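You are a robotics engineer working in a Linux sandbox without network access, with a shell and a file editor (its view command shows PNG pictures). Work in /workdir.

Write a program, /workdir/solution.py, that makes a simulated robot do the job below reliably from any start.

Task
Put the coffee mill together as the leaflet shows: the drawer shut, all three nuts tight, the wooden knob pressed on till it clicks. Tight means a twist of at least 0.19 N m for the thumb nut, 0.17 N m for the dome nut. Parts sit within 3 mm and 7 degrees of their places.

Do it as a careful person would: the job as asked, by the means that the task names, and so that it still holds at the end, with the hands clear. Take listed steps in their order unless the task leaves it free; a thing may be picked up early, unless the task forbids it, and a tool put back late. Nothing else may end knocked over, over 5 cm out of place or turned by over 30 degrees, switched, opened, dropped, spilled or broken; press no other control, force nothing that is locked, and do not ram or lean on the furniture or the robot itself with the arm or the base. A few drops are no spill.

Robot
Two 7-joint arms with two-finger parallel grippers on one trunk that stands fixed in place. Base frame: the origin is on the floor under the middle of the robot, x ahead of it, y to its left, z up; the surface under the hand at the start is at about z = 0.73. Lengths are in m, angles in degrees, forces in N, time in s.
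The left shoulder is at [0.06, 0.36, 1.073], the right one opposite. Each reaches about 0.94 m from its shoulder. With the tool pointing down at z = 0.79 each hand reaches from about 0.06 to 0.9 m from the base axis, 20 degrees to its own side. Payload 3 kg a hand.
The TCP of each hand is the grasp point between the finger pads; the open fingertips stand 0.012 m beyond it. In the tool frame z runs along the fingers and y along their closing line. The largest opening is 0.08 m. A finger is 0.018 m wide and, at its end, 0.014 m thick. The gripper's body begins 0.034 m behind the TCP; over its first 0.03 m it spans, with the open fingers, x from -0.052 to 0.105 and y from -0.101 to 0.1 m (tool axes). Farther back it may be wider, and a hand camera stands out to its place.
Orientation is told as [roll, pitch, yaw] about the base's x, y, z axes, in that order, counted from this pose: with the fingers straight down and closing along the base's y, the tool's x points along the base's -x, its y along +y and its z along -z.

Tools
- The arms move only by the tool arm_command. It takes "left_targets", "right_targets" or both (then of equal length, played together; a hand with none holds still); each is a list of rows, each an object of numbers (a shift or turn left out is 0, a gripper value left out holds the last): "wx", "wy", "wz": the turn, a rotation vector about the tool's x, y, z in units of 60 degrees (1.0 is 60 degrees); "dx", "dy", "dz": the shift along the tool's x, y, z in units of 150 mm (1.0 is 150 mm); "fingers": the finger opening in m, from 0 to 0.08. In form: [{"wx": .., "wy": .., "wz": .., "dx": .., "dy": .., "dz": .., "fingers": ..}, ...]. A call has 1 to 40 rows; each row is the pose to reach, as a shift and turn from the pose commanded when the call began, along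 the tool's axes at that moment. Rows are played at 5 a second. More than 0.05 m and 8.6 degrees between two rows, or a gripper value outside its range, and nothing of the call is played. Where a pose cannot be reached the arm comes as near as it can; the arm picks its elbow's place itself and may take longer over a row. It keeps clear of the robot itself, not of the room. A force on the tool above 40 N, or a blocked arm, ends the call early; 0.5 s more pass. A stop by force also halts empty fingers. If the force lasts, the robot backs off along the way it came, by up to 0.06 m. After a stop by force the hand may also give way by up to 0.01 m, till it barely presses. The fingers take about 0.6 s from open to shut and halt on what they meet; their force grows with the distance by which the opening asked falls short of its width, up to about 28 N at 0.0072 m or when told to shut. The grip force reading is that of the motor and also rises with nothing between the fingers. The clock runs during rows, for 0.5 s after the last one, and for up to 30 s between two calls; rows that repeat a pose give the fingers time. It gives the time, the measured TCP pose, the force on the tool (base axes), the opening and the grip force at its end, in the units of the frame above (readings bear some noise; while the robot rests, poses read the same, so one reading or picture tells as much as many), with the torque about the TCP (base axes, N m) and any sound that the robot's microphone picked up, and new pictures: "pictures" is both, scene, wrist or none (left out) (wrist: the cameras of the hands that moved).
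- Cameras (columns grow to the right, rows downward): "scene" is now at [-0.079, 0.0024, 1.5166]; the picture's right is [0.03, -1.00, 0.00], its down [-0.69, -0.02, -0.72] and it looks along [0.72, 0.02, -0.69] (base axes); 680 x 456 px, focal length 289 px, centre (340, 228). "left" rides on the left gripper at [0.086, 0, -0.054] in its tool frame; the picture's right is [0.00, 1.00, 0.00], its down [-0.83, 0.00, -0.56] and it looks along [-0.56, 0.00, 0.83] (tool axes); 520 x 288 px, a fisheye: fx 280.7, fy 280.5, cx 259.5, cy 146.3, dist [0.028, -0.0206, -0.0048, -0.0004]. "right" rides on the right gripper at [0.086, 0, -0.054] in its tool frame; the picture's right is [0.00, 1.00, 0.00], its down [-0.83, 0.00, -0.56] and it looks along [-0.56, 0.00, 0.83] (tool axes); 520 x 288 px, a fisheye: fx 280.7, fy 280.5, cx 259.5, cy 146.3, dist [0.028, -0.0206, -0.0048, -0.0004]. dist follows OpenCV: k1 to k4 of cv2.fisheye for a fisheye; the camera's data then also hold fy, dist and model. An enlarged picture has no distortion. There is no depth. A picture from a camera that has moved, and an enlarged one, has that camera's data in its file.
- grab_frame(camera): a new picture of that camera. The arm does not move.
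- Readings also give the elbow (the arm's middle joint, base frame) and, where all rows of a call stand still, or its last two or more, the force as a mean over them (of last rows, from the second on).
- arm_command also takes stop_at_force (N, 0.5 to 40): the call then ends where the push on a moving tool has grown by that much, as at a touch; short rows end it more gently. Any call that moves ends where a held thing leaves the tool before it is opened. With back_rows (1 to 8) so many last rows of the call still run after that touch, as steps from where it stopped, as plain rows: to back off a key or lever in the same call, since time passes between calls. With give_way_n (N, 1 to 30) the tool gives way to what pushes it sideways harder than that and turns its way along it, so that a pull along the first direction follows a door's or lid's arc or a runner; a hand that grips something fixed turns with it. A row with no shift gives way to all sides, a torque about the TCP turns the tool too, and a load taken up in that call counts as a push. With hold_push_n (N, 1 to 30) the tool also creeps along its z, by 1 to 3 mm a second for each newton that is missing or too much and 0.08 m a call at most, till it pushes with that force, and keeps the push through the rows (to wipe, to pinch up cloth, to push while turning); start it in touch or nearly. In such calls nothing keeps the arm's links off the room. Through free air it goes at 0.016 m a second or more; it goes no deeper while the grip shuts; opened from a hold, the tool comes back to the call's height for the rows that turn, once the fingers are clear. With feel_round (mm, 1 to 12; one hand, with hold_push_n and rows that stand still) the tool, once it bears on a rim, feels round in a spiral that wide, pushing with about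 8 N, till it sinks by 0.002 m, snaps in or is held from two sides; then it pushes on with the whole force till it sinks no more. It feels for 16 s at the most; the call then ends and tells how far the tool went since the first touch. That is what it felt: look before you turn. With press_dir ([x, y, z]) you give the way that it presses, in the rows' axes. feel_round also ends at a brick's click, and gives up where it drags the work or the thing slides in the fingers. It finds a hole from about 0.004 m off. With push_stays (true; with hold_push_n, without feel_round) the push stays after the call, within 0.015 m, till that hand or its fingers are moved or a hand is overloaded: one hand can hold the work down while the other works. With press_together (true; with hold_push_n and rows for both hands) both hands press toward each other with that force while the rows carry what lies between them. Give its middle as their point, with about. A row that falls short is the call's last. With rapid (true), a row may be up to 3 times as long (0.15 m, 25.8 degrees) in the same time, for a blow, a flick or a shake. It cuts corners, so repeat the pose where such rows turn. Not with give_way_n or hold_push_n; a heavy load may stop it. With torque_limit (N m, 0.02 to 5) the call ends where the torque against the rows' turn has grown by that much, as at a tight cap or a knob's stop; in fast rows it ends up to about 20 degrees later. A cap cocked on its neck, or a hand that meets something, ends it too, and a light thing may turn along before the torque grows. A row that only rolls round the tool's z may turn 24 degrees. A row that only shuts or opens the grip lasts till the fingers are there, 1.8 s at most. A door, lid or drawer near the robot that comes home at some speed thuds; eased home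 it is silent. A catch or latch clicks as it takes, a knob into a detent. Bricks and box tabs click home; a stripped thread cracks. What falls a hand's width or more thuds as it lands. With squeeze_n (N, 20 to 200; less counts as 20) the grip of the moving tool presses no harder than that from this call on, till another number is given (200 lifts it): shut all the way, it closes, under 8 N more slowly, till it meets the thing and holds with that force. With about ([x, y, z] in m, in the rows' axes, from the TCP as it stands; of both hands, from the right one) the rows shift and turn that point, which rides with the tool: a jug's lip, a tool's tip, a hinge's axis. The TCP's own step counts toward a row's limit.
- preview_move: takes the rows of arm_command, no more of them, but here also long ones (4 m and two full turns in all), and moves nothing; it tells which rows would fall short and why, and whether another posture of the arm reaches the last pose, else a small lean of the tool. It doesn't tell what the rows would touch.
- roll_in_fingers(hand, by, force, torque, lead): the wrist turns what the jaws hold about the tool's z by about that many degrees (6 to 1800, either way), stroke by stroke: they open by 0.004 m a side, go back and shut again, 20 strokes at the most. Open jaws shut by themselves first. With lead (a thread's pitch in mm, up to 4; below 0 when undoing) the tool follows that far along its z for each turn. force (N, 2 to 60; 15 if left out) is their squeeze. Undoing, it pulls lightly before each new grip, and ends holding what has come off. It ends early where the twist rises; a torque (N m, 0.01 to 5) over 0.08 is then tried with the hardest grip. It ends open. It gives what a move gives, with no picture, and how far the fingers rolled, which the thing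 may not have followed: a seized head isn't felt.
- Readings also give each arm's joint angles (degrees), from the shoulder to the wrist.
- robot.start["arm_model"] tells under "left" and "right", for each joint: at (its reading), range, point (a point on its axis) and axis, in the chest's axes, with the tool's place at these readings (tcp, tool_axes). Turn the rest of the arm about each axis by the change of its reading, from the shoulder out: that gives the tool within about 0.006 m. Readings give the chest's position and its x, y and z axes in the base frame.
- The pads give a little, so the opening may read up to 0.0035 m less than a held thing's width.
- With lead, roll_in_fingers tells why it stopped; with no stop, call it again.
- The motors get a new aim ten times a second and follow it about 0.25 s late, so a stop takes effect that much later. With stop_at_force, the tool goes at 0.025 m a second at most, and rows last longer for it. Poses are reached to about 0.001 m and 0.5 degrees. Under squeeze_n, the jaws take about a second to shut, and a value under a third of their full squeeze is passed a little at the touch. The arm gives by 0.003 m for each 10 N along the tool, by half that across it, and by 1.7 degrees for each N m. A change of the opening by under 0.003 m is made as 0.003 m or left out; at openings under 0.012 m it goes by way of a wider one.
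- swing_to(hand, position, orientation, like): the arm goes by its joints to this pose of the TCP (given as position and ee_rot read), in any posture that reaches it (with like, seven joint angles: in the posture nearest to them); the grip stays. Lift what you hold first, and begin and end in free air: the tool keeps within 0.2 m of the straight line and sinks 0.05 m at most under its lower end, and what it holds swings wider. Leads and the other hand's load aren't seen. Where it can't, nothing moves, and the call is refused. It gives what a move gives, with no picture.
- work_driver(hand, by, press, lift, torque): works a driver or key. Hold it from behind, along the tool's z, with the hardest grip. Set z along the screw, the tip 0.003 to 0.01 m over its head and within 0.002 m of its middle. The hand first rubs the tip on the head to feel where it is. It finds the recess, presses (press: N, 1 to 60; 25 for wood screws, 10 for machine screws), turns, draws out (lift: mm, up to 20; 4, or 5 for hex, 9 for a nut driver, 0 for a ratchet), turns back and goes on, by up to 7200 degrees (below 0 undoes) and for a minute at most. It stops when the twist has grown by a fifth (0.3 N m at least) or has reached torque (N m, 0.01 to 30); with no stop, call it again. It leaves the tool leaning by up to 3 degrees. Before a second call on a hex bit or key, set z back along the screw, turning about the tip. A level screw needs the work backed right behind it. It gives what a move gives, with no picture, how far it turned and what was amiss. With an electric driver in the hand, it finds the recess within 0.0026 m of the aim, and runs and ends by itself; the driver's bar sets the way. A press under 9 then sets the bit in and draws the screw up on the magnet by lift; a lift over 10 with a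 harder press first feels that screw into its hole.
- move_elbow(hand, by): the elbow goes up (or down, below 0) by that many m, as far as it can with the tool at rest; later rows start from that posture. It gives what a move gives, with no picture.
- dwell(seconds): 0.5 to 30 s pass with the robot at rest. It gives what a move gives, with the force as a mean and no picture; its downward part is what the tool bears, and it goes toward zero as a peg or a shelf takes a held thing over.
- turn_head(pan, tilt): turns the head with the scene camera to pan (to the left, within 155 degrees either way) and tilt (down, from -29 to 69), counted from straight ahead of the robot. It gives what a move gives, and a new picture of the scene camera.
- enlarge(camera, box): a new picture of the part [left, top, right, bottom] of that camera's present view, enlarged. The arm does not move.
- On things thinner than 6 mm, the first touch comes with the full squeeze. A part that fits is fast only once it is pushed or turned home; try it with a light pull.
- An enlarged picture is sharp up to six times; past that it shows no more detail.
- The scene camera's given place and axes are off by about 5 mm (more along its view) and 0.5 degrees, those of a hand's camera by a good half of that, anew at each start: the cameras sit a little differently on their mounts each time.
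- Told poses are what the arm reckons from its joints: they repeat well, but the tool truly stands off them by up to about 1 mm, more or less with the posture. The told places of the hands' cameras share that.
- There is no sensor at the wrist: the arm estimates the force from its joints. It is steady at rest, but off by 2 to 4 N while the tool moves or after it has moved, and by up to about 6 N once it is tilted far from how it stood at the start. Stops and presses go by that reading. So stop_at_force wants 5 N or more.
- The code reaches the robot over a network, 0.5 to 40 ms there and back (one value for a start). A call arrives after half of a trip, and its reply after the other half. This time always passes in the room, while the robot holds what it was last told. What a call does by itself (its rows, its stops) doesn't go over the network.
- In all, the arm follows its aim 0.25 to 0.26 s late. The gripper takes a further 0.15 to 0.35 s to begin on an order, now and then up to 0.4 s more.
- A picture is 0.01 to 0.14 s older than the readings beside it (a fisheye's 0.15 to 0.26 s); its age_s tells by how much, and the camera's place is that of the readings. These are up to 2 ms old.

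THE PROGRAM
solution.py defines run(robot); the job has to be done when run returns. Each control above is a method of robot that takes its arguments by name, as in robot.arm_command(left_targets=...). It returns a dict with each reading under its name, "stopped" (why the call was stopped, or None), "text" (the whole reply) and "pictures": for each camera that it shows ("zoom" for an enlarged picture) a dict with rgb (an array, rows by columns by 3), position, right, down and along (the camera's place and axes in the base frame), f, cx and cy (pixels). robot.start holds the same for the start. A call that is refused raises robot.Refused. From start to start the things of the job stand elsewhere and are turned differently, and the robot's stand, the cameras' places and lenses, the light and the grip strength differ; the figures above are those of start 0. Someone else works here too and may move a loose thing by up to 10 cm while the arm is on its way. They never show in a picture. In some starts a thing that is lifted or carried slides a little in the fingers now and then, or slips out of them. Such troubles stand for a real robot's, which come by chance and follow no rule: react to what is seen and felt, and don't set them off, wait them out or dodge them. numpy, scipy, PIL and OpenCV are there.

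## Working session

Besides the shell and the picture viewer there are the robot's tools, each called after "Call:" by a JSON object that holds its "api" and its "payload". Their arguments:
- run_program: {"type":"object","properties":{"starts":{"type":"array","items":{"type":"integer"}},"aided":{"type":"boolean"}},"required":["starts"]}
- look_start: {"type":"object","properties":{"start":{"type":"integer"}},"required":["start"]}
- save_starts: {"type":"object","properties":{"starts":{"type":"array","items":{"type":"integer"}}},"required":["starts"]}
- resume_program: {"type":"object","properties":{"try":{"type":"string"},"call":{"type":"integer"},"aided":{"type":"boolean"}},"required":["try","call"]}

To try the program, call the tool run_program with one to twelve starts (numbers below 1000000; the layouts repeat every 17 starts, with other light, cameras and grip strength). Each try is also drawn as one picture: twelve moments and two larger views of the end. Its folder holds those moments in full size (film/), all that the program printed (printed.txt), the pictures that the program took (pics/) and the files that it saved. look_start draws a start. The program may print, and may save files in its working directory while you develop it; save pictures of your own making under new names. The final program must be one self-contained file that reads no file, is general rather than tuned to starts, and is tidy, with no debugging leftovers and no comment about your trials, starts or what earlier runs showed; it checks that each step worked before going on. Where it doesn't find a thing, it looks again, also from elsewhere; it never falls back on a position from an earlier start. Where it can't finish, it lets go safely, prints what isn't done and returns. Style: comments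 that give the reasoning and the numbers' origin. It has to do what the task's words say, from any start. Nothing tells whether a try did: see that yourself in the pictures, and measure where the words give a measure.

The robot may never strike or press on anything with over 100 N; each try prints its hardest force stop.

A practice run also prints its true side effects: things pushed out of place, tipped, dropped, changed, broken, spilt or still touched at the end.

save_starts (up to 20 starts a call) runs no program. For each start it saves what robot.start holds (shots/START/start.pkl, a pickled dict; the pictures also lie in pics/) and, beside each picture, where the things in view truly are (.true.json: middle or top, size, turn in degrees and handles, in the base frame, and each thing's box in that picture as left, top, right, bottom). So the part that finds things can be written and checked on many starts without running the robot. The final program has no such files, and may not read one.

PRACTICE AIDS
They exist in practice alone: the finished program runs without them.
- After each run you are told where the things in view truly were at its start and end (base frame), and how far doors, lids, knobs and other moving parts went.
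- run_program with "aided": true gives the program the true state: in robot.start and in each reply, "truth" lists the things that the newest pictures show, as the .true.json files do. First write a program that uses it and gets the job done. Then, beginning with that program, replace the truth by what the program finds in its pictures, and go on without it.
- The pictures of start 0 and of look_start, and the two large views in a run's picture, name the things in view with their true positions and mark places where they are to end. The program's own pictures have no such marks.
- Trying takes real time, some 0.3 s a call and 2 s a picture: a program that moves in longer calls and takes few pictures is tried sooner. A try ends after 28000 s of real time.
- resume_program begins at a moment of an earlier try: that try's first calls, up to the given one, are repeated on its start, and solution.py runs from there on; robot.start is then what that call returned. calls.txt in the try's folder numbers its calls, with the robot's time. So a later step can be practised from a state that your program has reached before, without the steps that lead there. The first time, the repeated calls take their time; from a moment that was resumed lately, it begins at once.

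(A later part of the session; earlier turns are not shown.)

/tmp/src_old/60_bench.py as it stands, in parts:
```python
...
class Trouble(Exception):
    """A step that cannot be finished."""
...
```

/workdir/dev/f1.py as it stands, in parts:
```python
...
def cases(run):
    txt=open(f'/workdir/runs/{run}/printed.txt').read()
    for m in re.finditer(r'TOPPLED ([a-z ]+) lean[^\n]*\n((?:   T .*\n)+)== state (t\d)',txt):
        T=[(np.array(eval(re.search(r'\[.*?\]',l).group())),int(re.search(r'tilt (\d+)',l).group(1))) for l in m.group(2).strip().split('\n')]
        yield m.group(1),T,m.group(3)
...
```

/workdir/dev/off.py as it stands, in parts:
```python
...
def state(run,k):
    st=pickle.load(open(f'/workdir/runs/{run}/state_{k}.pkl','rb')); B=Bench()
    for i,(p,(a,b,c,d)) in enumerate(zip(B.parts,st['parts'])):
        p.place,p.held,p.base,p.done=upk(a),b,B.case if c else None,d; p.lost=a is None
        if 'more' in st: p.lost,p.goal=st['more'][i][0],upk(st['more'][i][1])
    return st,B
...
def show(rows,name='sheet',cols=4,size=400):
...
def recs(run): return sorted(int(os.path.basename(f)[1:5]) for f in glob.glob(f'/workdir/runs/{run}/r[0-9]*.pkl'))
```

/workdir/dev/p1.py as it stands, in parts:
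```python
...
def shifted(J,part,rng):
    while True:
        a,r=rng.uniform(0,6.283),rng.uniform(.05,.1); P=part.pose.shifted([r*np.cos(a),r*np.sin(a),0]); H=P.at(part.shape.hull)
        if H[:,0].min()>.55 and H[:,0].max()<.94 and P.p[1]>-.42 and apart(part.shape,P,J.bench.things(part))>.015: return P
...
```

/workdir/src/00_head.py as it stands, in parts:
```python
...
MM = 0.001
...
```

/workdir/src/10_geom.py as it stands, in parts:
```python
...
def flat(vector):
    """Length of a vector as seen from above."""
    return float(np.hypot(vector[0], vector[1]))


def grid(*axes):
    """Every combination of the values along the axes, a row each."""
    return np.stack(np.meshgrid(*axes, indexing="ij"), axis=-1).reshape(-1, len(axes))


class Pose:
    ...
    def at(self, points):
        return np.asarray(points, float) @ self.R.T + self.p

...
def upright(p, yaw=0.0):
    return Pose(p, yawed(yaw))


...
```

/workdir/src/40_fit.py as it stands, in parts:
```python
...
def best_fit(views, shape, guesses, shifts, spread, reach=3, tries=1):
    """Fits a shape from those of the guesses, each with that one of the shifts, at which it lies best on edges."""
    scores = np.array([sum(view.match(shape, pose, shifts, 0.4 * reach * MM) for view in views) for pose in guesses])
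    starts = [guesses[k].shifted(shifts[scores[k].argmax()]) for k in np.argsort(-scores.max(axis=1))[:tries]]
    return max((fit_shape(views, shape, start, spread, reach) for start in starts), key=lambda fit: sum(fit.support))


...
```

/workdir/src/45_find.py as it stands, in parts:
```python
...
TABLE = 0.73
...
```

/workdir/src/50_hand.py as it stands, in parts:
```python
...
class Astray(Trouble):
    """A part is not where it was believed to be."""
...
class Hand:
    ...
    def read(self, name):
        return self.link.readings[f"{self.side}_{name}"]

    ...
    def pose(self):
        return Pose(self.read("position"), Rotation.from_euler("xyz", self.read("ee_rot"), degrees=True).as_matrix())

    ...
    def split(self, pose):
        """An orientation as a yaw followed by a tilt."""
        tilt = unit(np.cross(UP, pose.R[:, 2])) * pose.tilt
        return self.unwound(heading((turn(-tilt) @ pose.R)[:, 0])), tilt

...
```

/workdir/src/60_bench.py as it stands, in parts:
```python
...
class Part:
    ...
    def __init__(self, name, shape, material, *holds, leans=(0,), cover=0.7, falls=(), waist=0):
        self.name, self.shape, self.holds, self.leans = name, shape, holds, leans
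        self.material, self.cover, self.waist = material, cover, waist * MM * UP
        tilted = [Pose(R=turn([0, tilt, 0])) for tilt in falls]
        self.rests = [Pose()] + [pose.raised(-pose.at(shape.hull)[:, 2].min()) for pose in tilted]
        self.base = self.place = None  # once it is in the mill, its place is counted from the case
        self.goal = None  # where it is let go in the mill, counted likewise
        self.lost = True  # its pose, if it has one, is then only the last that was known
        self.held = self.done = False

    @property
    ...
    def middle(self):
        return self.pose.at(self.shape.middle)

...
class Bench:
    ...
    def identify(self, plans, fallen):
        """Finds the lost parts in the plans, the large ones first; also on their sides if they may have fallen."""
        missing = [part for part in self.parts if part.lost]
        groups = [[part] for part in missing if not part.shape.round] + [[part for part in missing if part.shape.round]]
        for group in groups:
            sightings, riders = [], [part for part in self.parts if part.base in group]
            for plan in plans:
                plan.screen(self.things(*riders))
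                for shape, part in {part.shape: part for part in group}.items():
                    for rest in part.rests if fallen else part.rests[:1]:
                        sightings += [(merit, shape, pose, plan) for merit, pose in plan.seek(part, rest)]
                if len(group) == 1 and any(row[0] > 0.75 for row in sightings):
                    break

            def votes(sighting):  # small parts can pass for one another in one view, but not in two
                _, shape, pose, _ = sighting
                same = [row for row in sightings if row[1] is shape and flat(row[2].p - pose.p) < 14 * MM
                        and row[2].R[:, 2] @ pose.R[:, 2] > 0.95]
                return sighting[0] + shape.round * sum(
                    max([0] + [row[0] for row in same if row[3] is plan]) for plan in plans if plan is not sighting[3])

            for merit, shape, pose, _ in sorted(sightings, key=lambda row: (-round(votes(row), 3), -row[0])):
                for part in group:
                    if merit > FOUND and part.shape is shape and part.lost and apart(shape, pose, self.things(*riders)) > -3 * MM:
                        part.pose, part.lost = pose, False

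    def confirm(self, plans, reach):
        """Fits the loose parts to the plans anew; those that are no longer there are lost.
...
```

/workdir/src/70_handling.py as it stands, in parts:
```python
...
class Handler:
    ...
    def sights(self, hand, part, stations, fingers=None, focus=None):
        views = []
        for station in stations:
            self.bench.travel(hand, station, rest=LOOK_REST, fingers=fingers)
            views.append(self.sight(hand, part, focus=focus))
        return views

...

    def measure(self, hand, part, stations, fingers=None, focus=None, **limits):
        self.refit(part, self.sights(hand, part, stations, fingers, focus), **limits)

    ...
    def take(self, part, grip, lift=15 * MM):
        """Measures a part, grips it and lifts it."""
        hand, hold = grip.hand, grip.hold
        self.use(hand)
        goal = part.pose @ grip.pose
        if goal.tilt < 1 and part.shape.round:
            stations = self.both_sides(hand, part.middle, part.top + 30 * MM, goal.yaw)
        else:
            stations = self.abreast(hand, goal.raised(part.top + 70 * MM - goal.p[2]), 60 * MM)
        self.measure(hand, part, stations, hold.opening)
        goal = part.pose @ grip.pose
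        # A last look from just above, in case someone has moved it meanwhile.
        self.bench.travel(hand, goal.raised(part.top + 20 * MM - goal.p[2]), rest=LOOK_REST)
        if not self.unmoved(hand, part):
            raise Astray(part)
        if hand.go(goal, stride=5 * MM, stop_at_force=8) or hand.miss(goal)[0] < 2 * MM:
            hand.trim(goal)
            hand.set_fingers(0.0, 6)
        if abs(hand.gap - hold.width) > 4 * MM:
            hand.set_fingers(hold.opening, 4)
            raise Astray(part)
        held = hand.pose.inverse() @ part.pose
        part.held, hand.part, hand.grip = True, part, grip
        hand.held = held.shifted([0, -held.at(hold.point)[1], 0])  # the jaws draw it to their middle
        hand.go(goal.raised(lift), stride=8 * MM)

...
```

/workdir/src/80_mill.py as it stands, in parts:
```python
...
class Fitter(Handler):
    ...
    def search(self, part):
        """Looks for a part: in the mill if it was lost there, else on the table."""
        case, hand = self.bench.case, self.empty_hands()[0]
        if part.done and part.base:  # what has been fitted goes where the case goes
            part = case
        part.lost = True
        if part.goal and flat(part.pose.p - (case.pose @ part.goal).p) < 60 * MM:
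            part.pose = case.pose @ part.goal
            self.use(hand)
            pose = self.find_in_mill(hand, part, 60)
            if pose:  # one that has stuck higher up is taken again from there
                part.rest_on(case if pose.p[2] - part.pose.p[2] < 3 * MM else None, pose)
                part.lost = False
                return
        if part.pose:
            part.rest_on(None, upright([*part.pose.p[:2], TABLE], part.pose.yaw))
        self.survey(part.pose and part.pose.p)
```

```bash
cd /workdir; grep -h -A2 "^TOPPLED" runs/045_start*/printed.txt | grep -v "^--" | cut -c1-110 | grep -v "== state" | paste - - | head -40; cat > dev/f2.py <<'E'
exec(open('/workdir/dev/f1.py').read().split("if __name__")[0])
def groups(run,st,end):
    N=[n for n in recs(run) if st['calls']<n<end]; S=set(N); out=[]
    plan=set()
    for n in N:
        if all(n+k in S for k in range(4)): plan|={n+k for k in range(4)}
    return [n for n in N if n not in plan]
if __name__=='__main__':
  for run in sys.argv[1:]:
    C=list(cases(run))
    for i,(name,T,tag) in enumerate(C):
        st,B=state(run,tag); end=state(run,C[i+1][2])[0]['calls'] if i+1<len(C) else 9999
        print(run,tag,name,[(c[:2].tolist(),t) for c,t in T],groups(run,st,end)[:8])
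E
OMP_NUM_THREADS=1 python3 dev/f2.py $(ls runs | grep ^045)
```

```text
TOPPLED thumb nut lean -45	   T thumb nut [0.625, 0.297, 0.741] yaw -58.0 tilt 180 [0.73, 0.752]
   T thumb nut [0.763, 0.297, 0.741] yaw 1.0 tilt 0 [0.73, 0.752]	TOPPLED thumb nut lean 35
   T thumb nut [0.564, 0.301, 0.741] yaw 63.0 tilt 0 [0.73, 0.752]	   T thumb nut [0.761, 0.299, 0.741] yaw -6.0 tilt 66 [0.721, 0.76]
TOPPLED dome nut lean 35	   T dome nut [0.768, -0.36, 0.743] yaw -9.0 tilt 90 [0.729, 0.756]
TOPPLED dome nut lean 35	   T dome nut [0.765, -0.325, 0.741] yaw 3.0 tilt 0 [0.73, 0.753]
TOPPLED steel collar lean -35	   T steel collar [0.65, -0.382, 0.735] yaw -21.0 tilt 180 [0.73, 0.74]
TOPPLED cone burr lean -45	   T cone burr [0.629, -0.306, 0.787] yaw 28.0 tilt 0 [0.73, 0.844]
TOPPLED cone burr lean -45	   T cone burr [0.588, -0.23, 0.739] yaw 204.0 tilt 96 [0.714, 0.764]
TOPPLED wooden knob lean 45	   T wooden knob [0.714, -0.21, 0.743] yaw 195.0 tilt 84 [0.721, 0.764]
TOPPLED brass bush lean -35	   T brass bush [0.657, -0.175, 0.736] yaw 38.0 tilt 0 [0.73, 0.743]
TOPPLED dome nut lean -35	   T dome nut [0.718, -0.359, 0.741] yaw 125.0 tilt 180 [0.73, 0.753]
TOPPLED steel collar lean 35	   T steel collar [0.731, -0.31, 0.735] yaw -17.0 tilt 0 [0.73, 0.74]
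TOPPLED cone burr lean -45	   T cone burr [0.645, -0.254, 0.742] yaw 42.0 tilt 92 [0.721, 0.764]
TOPPLED steel collar lean 35	   T steel collar [0.722, -0.352, 0.735] yaw -13.0 tilt 0 [0.73, 0.74]
TOPPLED cone burr lean -45	   T cone burr [0.669, -0.329, 0.739] yaw 30.0 tilt 96 [0.714, 0.764]
TOPPLED wooden knob lean 45	   T wooden knob [0.744, -0.174, 0.742] yaw 44.0 tilt 83 [0.723, 0.762]
TOPPLED thumb nut lean -45	   T thumb nut [0.663, 0.268, 0.741] yaw -35.0 tilt 180 [0.73, 0.752]
   T thumb nut [0.687, 0.282, 0.741] yaw -7.0 tilt 0 [0.73, 0.752]	TOPPLED dome nut lean 35
   T dome nut [0.773, -0.342, 0.743] yaw 38.0 tilt 90 [0.726, 0.759]	TOPPLED steel collar lean -45
   T steel collar [0.623, -0.318, 0.735] yaw -33.0 tilt 0 [0.73, 0.74]	TOPPLED steel collar lean -35
   T steel collar [0.67, -0.335, 0.735] yaw -28.0 tilt 0 [0.73, 0.74]	TOPPLED cone burr lean -45
   T cone burr [0.627, -0.275, 0.739] yaw 35.0 tilt 96 [0.714, 0.764]	TOPPLED wooden knob lean 35
   T wooden knob [0.79, -0.29, 0.742] yaw -69.0 tilt 83 [0.723, 0.762]	TOPPLED dome nut lean 35
   T dome nut [0.791, -0.369, 0.743] yaw 238.0 tilt 90 [0.727, 0.758]	TOPPLED steel collar lean -35
   T steel collar [0.672, -0.322, 0.735] yaw 20.0 tilt 0 [0.73, 0.74]	TOPPLED cone burr lean -45
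   T cone burr [0.63, -0.328, 0.744] yaw 19.0 tilt 89 [0.724, 0.765]	
045_start0 t0 thumb nut [([0.625, 0.297], 180), ([0.763, 0.297], 0)] [165, 168, 170, 172, 179, 204, 207, 210]
045_start0 t1 thumb nut [([0.564, 0.301], 0), ([0.761, 0.299], 66)] [283, 286, 289, 292, 302, 309, 312, 315]
045_start0 t2 dome nut [([0.768, -0.36], 90)] [371, 373, 375, 377, 394, 400, 402, 421]
045_start10 t0 dome nut [([0.765, -0.325], 0)] [253, 255, 257, 268, 274, 277, 279]
045_start10 t1 steel collar [([0.65, -0.382], 180)] [306, 308, 310, 318, 324, 326, 328]
045_start10 t2 cone burr [([0.629, -0.306], 0)] [356, 358, 360, 362, 381, 389, 392, 411]
045_start11 t0 cone burr [([0.588, -0.23], 96)] [205, 207, 209, 216, 222, 225, 227]
045_start11 t1 wooden knob [([0.714, -0.21], 84)] [260, 262, 264, 266, 283, 289, 292, 311]
045_start11 t2 brass bush [([0.657, -0.175], 0)] [467, 469, 472, 483]
045_start13 t0 dome nut [([0.718, -0.359], 180)] [169, 172, 174, 185, 191, 194, 196]
045_start13 t1 steel collar [([0.731, -0.31], 0)] [227, 229, 231, 237, 243, 246, 248]
045_start13 t2 cone burr [([0.645, -0.254], 92)] [280, 282, 301, 303, 322, 324, 343, 345]
045_start15 t0 steel collar [([0.722, -0.352], 0)] [173, 175, 178, 189, 195, 198, 200]
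045_start15 t1 cone burr [([0.669, -0.329], 96)] [229, 231, 233, 252, 254, 256, 275, 277]
045_start15 t2 wooden knob [([0.744, -0.174], 83)] [406, 408, 410, 412, 423, 429, 432, 434]
045_start5 t0 thumb nut [([0.663, 0.268], 180), ([0.687, 0.282], 0)] [326, 328, 349, 352, 372, 374, 394, 396]
045_start5 t1 dome nut [([0.773, -0.342], 90)] [504, 506, 508, 510, 528, 534, 536, 538]
045_start5 t2 steel collar [([0.623, -0.318], 0)] [587, 589, 592, 598]
045_start6 t0 steel collar [([0.67, -0.335], 0)] [176, 178, 180, 191, 197, 199, 201]
045_start6 t1 cone burr [([0.627, -0.275], 96)] [228, 230, 232, 234, 247, 253, 256, 275]
045_start6 t2 wooden knob [([0.79, -0.29], 83)] []
045_start8 t0 dome nut [([0.791, -0.369], 90)] [275, 278, 280, 282, 296, 301, 303, 322]
045_start8 t1 steel collar [([0.672, -0.322], 0)] [402, 404, 406, 417, 423, 425, 427]
045_start8 t2 cone burr [([0.63, -0.328], 89)] [470, 472, 491, 493, 512, 514, 533, 535]
```

```bash
cd /workdir; cat > dev/f3.py <<'E'
exec(open('/workdir/dev/f2.py').read().split("if __name__")[0])
CASES={('045_start0','t0'):([165,168,170],0),('045_start0','t1'):([283,286,289],1),('045_start0','t2'):([371,373,375],0),('045_start10','t0'):([253,255],0),('045_start10','t1'):([306,308],0),
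('045_start11','t0'):([205,207],0),('045_start11','t1'):([260,262,264],0),('045_start11','t2'):([467,469],0),('045_start13','t0'):([169,172],0),('045_start13','t1'):([227,229],0),('045_start13','t2'):([280,282],0),
('045_start15','t0'):([173,175],0),('045_start15','t1'):([229,231,233],0),('045_start15','t2'):([406,408,410],0),('045_start5','t0'):([326,328],0),('045_start5','t1'):([504,506,508],0),('045_start6','t1'):([228,230,232],0),('045_start8','t0'):([275,278,280],0),('045_start8','t2'):([470,472],0)}
def repose(part,views,spot):
    shape=part.shape; steps=np.arange(-6,7,1.5)*MM; fits=[]
    for rest in part.rests:
        lying=rest.tilt%180>1
        rest=rest.shifted(-rest.at(shape.middle)*[1,1,0])
        guesses=[upright(spot,yaw)@rest for yaw in (np.arange(0,360,5 if shape.radius>.03 else 10) if lying else [0])]
        fits.append(best_fit(views,shape,guesses,grid(steps,steps,[0]),(2,2,1+lying,3*lying,3*lying,3),3,1+lying))
    return fits
rng=np.random.default_rng(0)
for run in sorted({r for r,_ in CASES}):
    for name,T,tag in cases(run):
        if (run,tag) not in CASES: continue
        N,k=CASES[run,tag]; st,B=state(run,tag); part=[p for p in B.parts if p.name==name][0]
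        views=[rec(run,n) for n in N]; t=time.process_time()
        fits=repose(part,views,np.r_[T[k][0][:2]+rng.normal(0,.002,2),TABLE])
        print(run,tag,name,T[k][1],' | '.join(f"{f.pose.tilt:.0f}: {np.mean(f.support):.2f} e{flat(f.pose.at(part.shape.middle)-T[k][0])*1000:.1f}" for f in fits),f'{time.process_time()-t:.1f}s',flush=True)
E
OMP_NUM_THREADS=1 python3 dev/f3.py
```

```text
Traceback (most recent call last):
  File "/workdir/dev/f3.py", line 1, in <module>
    exec(open('/workdir/dev/f2.py').read().split("if __name__")[0])
    ~~~~^^^^^^^^^^^^^^^^^^^^^^^^^^^^^^^^^^^^^^^^^^^^^^^^^^^^^^^^^^^
  File "<string>", line 1
    exec(open('/workdir/dev/f1.py').read().split("
                                                 ^
SyntaxError: unterminated string literal (detected at line 1)
```

```bash
cd /workdir; sed -i '1s/f2.py/f1.py/' dev/f3.py; OMP_NUM_THREADS=1 python3 dev/f3.py
```

```text
045_start0 t0 thumb nut 180 0: 0.92 e0.3 | 57: 0.59 e4.1 | 89: 0.49 e4.3 | 180: 0.89 e0.3 2.0s
045_start0 t1 thumb nut 66 0: 0.51 e1.2 | 66: 0.86 e1.0 | 90: 0.56 e2.7 | 180: 0.61 e1.1 1.9s
045_start0 t2 dome nut 90 0: 0.54 e0.7 | 59: 0.57 e0.6 | 90: 0.83 e0.7 | 180: 0.45 e0.9 2.3s
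045_start10 t0 dome nut 0 0: 0.79 e0.6 | 53: 0.55 e0.9 | 83: 0.44 e0.2 | 180: 0.50 e0.6 1.8s
045_start10 t1 steel collar 180 0: 0.91 e0.3 | 89: 0.41 e3.1 0.7s
045_start11 t0 cone burr 96 0: 0.00 e9.4 | 97: 0.00 e9.4 | 90: 0.00 e9.4 0.5s
045_start11 t1 wooden knob 84 0: 0.52 e4.5 | 84: 0.90 e0.5 1.1s
045_start11 t2 brass bush 0 0: 0.98 e0.4 | 50: 0.67 e2.0 | 93: 0.68 e2.0 | 180: 0.59 e3.1 1.9s
045_start13 t0 dome nut 180 0: 0.80 e0.5 | 60: 0.44 e0.5 | 91: 0.48 e1.0 | 180: 0.84 e0.6 1.5s
045_start13 t1 steel collar 0 0: 0.97 e0.6 | 88: 0.51 e1.3 0.8s
045_start13 t2 cone burr 92 0: 0.17 e7.0 | 94: 0.56 e0.6 | 90: 0.58 e1.1 1.7s
045_start15 t0 steel collar 0 0: 0.96 e0.4 | 89: 0.54 e0.8 0.6s
045_start15 t1 cone burr 96 0: 0.14 e8.6 | 96: 0.53 e0.9 | 90: 0.57 e2.0 3.0s
045_start15 t2 wooden knob 83 0: 0.42 e11.3 | 83: 0.82 e0.7 1.3s
045_start5 t0 thumb nut 180 0: 0.07 e5.3 | 77: 0.14 e9.9 | 85: 0.15 e7.3 | 180: 0.18 e10.4 1.6s
045_start5 t1 dome nut 90 0: 0.53 e0.9 | 58: 0.60 e2.5 | 89: 0.84 e0.1 | 180: 0.45 e2.1 2.2s
045_start6 t1 cone burr 96 0: 0.17 e3.8 | 94: 0.66 e1.4 | 92: 0.69 e1.4 2.8s
045_start8 t0 dome nut 90 0: 0.53 e0.5 | 58: 0.60 e2.3 | 90: 0.86 e0.5 | 180: 0.50 e0.5 2.2s
045_start8 t2 cone burr 89 0: 0.30 e10.7 | 97: 0.55 e0.3 | 90: 0.59 e0.8 1.7s
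```

```bash
cd /workdir; sed -i 's/(2,2,1+lying,3\*lying,3\*lying,3)/(2,2,0.5*lying,2*lying,2*lying,3)/' dev/f3.py; sed -i 's/e{flat(f.pose.at(part.shape.middle)-T\[k\]\[0\])\*1000:.1f}/e{flat(f.pose.at(part.shape.middle)-T[k][0])*1000:.1f} z{(f.pose.at(part.shape.hull)[:,2].min()-TABLE)*1000:.1f}/' dev/f3.py; OMP_NUM_THREADS=1 python3 dev/f3.py
```

```text
045_start0 t0 thumb nut 180 0: 0.32 e0.2 z0.0 | 68: 0.51 e0.9 z-2.3 | 88: 0.50 e4.4 z1.4 | 180: 0.95 e0.3 z0.0 2.0s
045_start0 t1 thumb nut 66 0: 0.49 e1.3 z0.0 | 66: 0.87 e1.0 z1.1 | 91: 0.58 e2.8 z-1.2 | 180: 0.58 e1.0 z0.0 1.9s
045_start0 t2 dome nut 90 0: 0.45 e1.4 z0.0 | 60: 0.59 e0.6 z-1.5 | 90: 0.83 e0.7 z0.8 | 180: 0.49 e0.9 z0.0 2.3s
045_start10 t0 dome nut 0 0: 0.71 e0.6 z0.0 | 56: 0.53 e0.9 z-0.8 | 85: 0.41 e0.2 z0.5 | 180: 0.35 e1.5 z0.0 1.6s
045_start10 t1 steel collar 180 0: 0.86 e0.3 z0.0 | 92: 0.41 e3.4 z-0.6 0.7s
045_start11 t0 cone burr 96 0: 0.00 e9.4 z0.0 | 97: 0.00 e9.4 z0.0 | 90: 0.00 e9.4 z0.0 0.5s
045_start11 t1 wooden knob 84 0: 0.46 e3.1 z0.3 | 84: 0.91 e0.5 z-0.4 1.2s
045_start11 t2 brass bush 0 0: 0.96 e0.4 z0.0 | 50: 0.69 e2.0 z-2.3 | 93: 0.66 e2.1 z-2.2 | 180: 0.57 e4.1 z0.0 2.0s
045_start13 t0 dome nut 180 0: 0.38 e1.1 z0.0 | 60: 0.47 e0.5 z-1.1 | 90: 0.47 e1.2 z-1.8 | 180: 0.84 e0.6 z0.0 1.5s
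045_start13 t1 steel collar 0 0: 0.95 e0.6 z0.0 | 90: 0.51 e1.3 z-1.7 0.8s
045_start13 t2 cone burr 92 0: 0.17 e7.2 z0.0 | 96: 0.55 e0.8 z0.1 | 92: 0.61 e0.3 z-0.2 1.8s
045_start15 t0 steel collar 0 0: 0.96 e0.4 z0.0 | 89: 0.51 e0.7 z-1.2 0.7s
045_start15 t1 cone burr 96 0: 0.21 e9.5 z0.0 | 95: 0.55 e0.8 z0.2 | 91: 0.49 e1.9 z-0.4 2.8s
045_start15 t2 wooden knob 83 0: 0.45 e11.3 z0.3 | 83: 0.83 e0.7 z-0.4 1.2s
045_start5 t0 thumb nut 180 0: 0.05 e4.1 z0.0 | 69: 0.11 e9.0 z-0.6 | 89: 0.15 e7.0 z-0.5 | 180: 0.17 e10.3 z0.0 1.6s
045_start5 t1 dome nut 90 0: 0.51 e0.2 z0.0 | 59: 0.61 e2.5 z-1.6 | 89: 0.83 e0.1 z0.3 | 180: 0.45 e1.7 z0.0 2.3s
045_start6 t1 cone burr 96 0: 0.18 e4.5 z0.0 | 97: 0.63 e0.6 z-0.5 | 94: 0.59 e0.6 z-0.4 2.9s
045_start8 t0 dome nut 90 0: 0.51 e0.5 z0.0 | 59: 0.59 e2.1 z-1.6 | 90: 0.86 e0.5 z0.0 | 180: 0.48 e1.1 z0.0 2.3s
045_start8 t2 cone burr 89 0: 0.27 e10.8 z0.0 | 96: 0.57 e0.1 z0.3 | 90: 0.59 e0.8 z-0.1 1.7s
```

```bash
cd /workdir; cat > dev/f4.py <<'E'
exec(open('/workdir/dev/f3.py').read().split("rng=np")[0])
rows=[]
for run,tag in (('045_start15','t1'),('045_start6','t1')):
    for name,T,tg in cases(run):
        if tg!=tag: continue
        N,k=CASES[run,tag]; st,B=state(run,tag); part=B.cone_burr; views=[rec(run,n) for n in N]
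        f=max(repose(part,views,np.r_[T[k][0][:2],TABLE]),key=lambda f:sum(f.support)); print(f.support)
        rows+=[(views[0],[],'raw'),(views[0],[(part.shape,f.pose)],f'{f.support[0]:.2f}')]
show(rows,cols=2,size=520)
E
OMP_NUM_THREADS=1 python3 dev/f4.py
```

```text
[0.46184738955823296, 0.623574144486692, 0.598314606741573]
[0.5172413793103449, 0.6278195488721805, 0.7478991596638656]
```

View /workdir/pics/sheet.png

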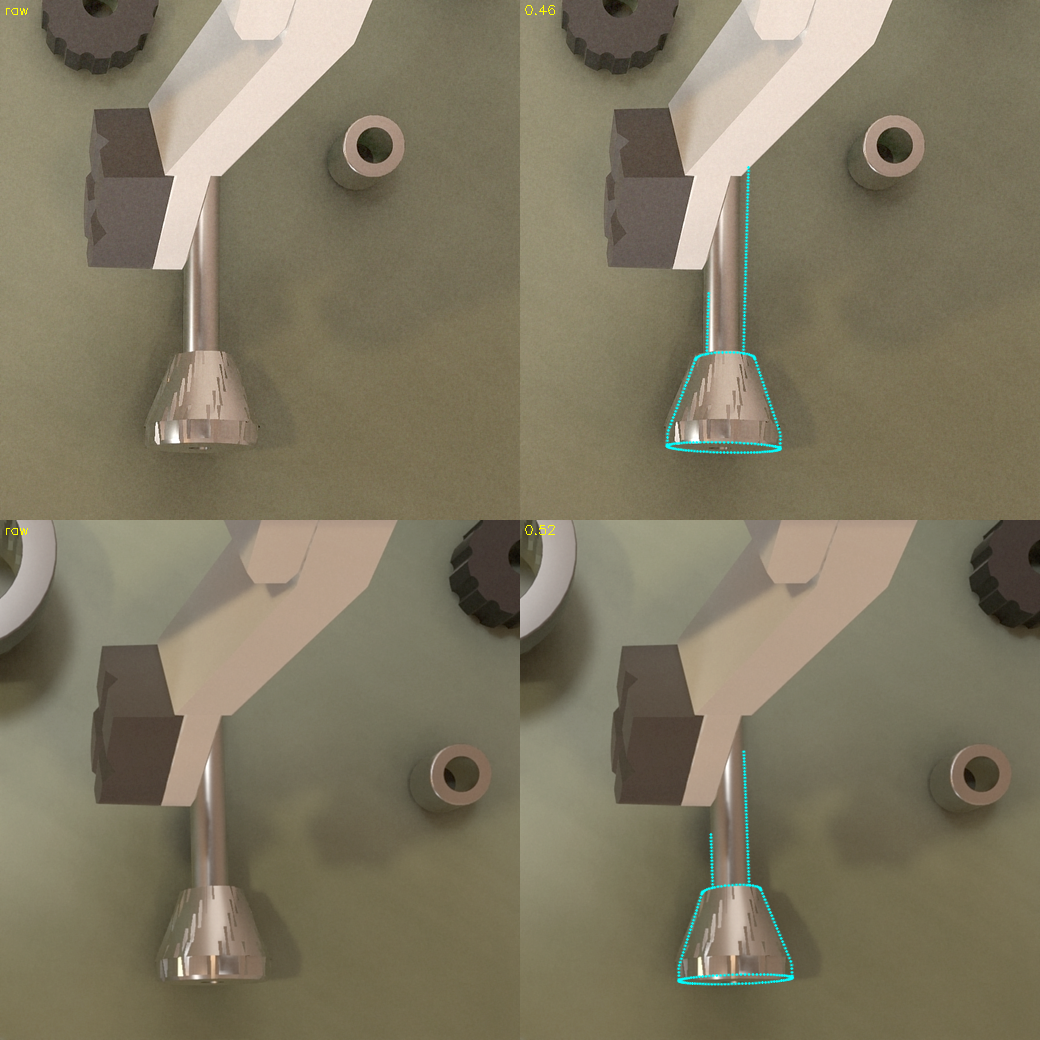

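```bash
cd /workdir; python3 - <<'E'
import re
p='src/70_handling.py'; s=open(p).read()
s=s.replace('''    def measure(self, hand, part, stations, fingers=None, focus=None, **limits):
''','''    def review(self, part, views):
        """Fits a part in each way that it can rest on the table: from afar, a nut on its head passes for one on its foot."""
        shape, steps, fits = part.shape, np.arange(-6, 7, 1.5) * MM, []
        for rest in part.rests:
            lying, rest = rest.tilt % 180 > 1, rest.shifted(-rest.at(shape.middle) * [1, 1, 0])
            yaws = part.pose.yaw - rest.yaw + np.arange(0, 360, 5 if lying else 360)
            guesses = [upright([*part.middle[:2], TABLE], yaw) @ rest for yaw in yaws]
            spread = (2, 2, 0.5, 2, 2, 3) if lying else (2, 2, 0, 0, 0, 0)
            fits.append(best_fit(views, shape, guesses, grid(steps, steps, [0]), spread, tries=2))
        fit, axis = max(fits, key=lambda fit: sum(fit.support)), part.pose.R[:, 2]
        if not fit.sure:
            raise Astray(part)
        part.pose = fit.pose
        if fit.pose.R[:, 2] @ axis < 0.97:
            raise Trouble(f"the {part.name} does not rest as it seemed to")

    def measure(self, hand, part, stations, fingers=None, focus=None, **limits):
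''')
s=s.replace('''        self.measure(hand, part, stations, hold.opening)
        goal = part.pose @ grip.pose
''','''        (self.review if part.doubtful else self.refit)(part, self.sights(hand, part, stations, hold.opening))
        goal = part.pose @ grip.pose
''')
open(p,'w').write(s)
p='src/60_bench.py'; s=open(p).read()
s=s.replace('''        self.held = self.done = False
''','''        self.doubtful = False  # whether it may have fallen over
        self.held = self.done = False
''')
s=s.replace('''                        part.pose, part.lost = pose, False

    def confirm''','''                        part.pose, part.lost, part.doubtful = pose, False, fallen and len(part.rests) > 1

    def confirm''')
open(p,'w').write(s)
p='src/80_mill.py'; s=open(p).read()
s=s.replace('''        part.lost = True
        if part.goal and''','''        part.lost, part.doubtful = True, False
        if part.goal and''')
open(p,'w').write(s)
E
grep -n doubtful src/*.py
```

```text
src/60_bench.py:44:        self.doubtful = False  # whether it may have fallen over
src/60_bench.py:204:                        part.pose, part.lost, part.doubtful = pose, False, fallen and len(part.rests) > 1
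src/70_handling.py:167:        (self.review if part.doubtful else self.refit)(part, self.sights(hand, part, stations, hold.opening))
src/80_mill.py:199:        part.lost, part.doubtful = True, False
```

```bash
cd /workdir; python3 - <<'E'
p='src/70_handling.py'; s=open(p).read()
s=s.replace('''        part.held, hand.part, hand.grip = True, part, grip
''','''        part.held, part.doubtful, hand.part, hand.grip = True, part.fallen, part, grip
''')
open(p,'w').write(s)
E
cat dev/mk.sh; dev/mk.sh dev/x21.py; python3 -c "import ast;ast.parse(open('/workdir/solution.py').read())"
```

```text
#!/bin/bash
# mk.sh EXPERIMENT : builds solution.py from the modules, the helpers and an experiment
cd /workdir; cat src/[0-8]*.py dev/dbg.py "$@" > solution.py; python3 -m py_compile solution.py
```

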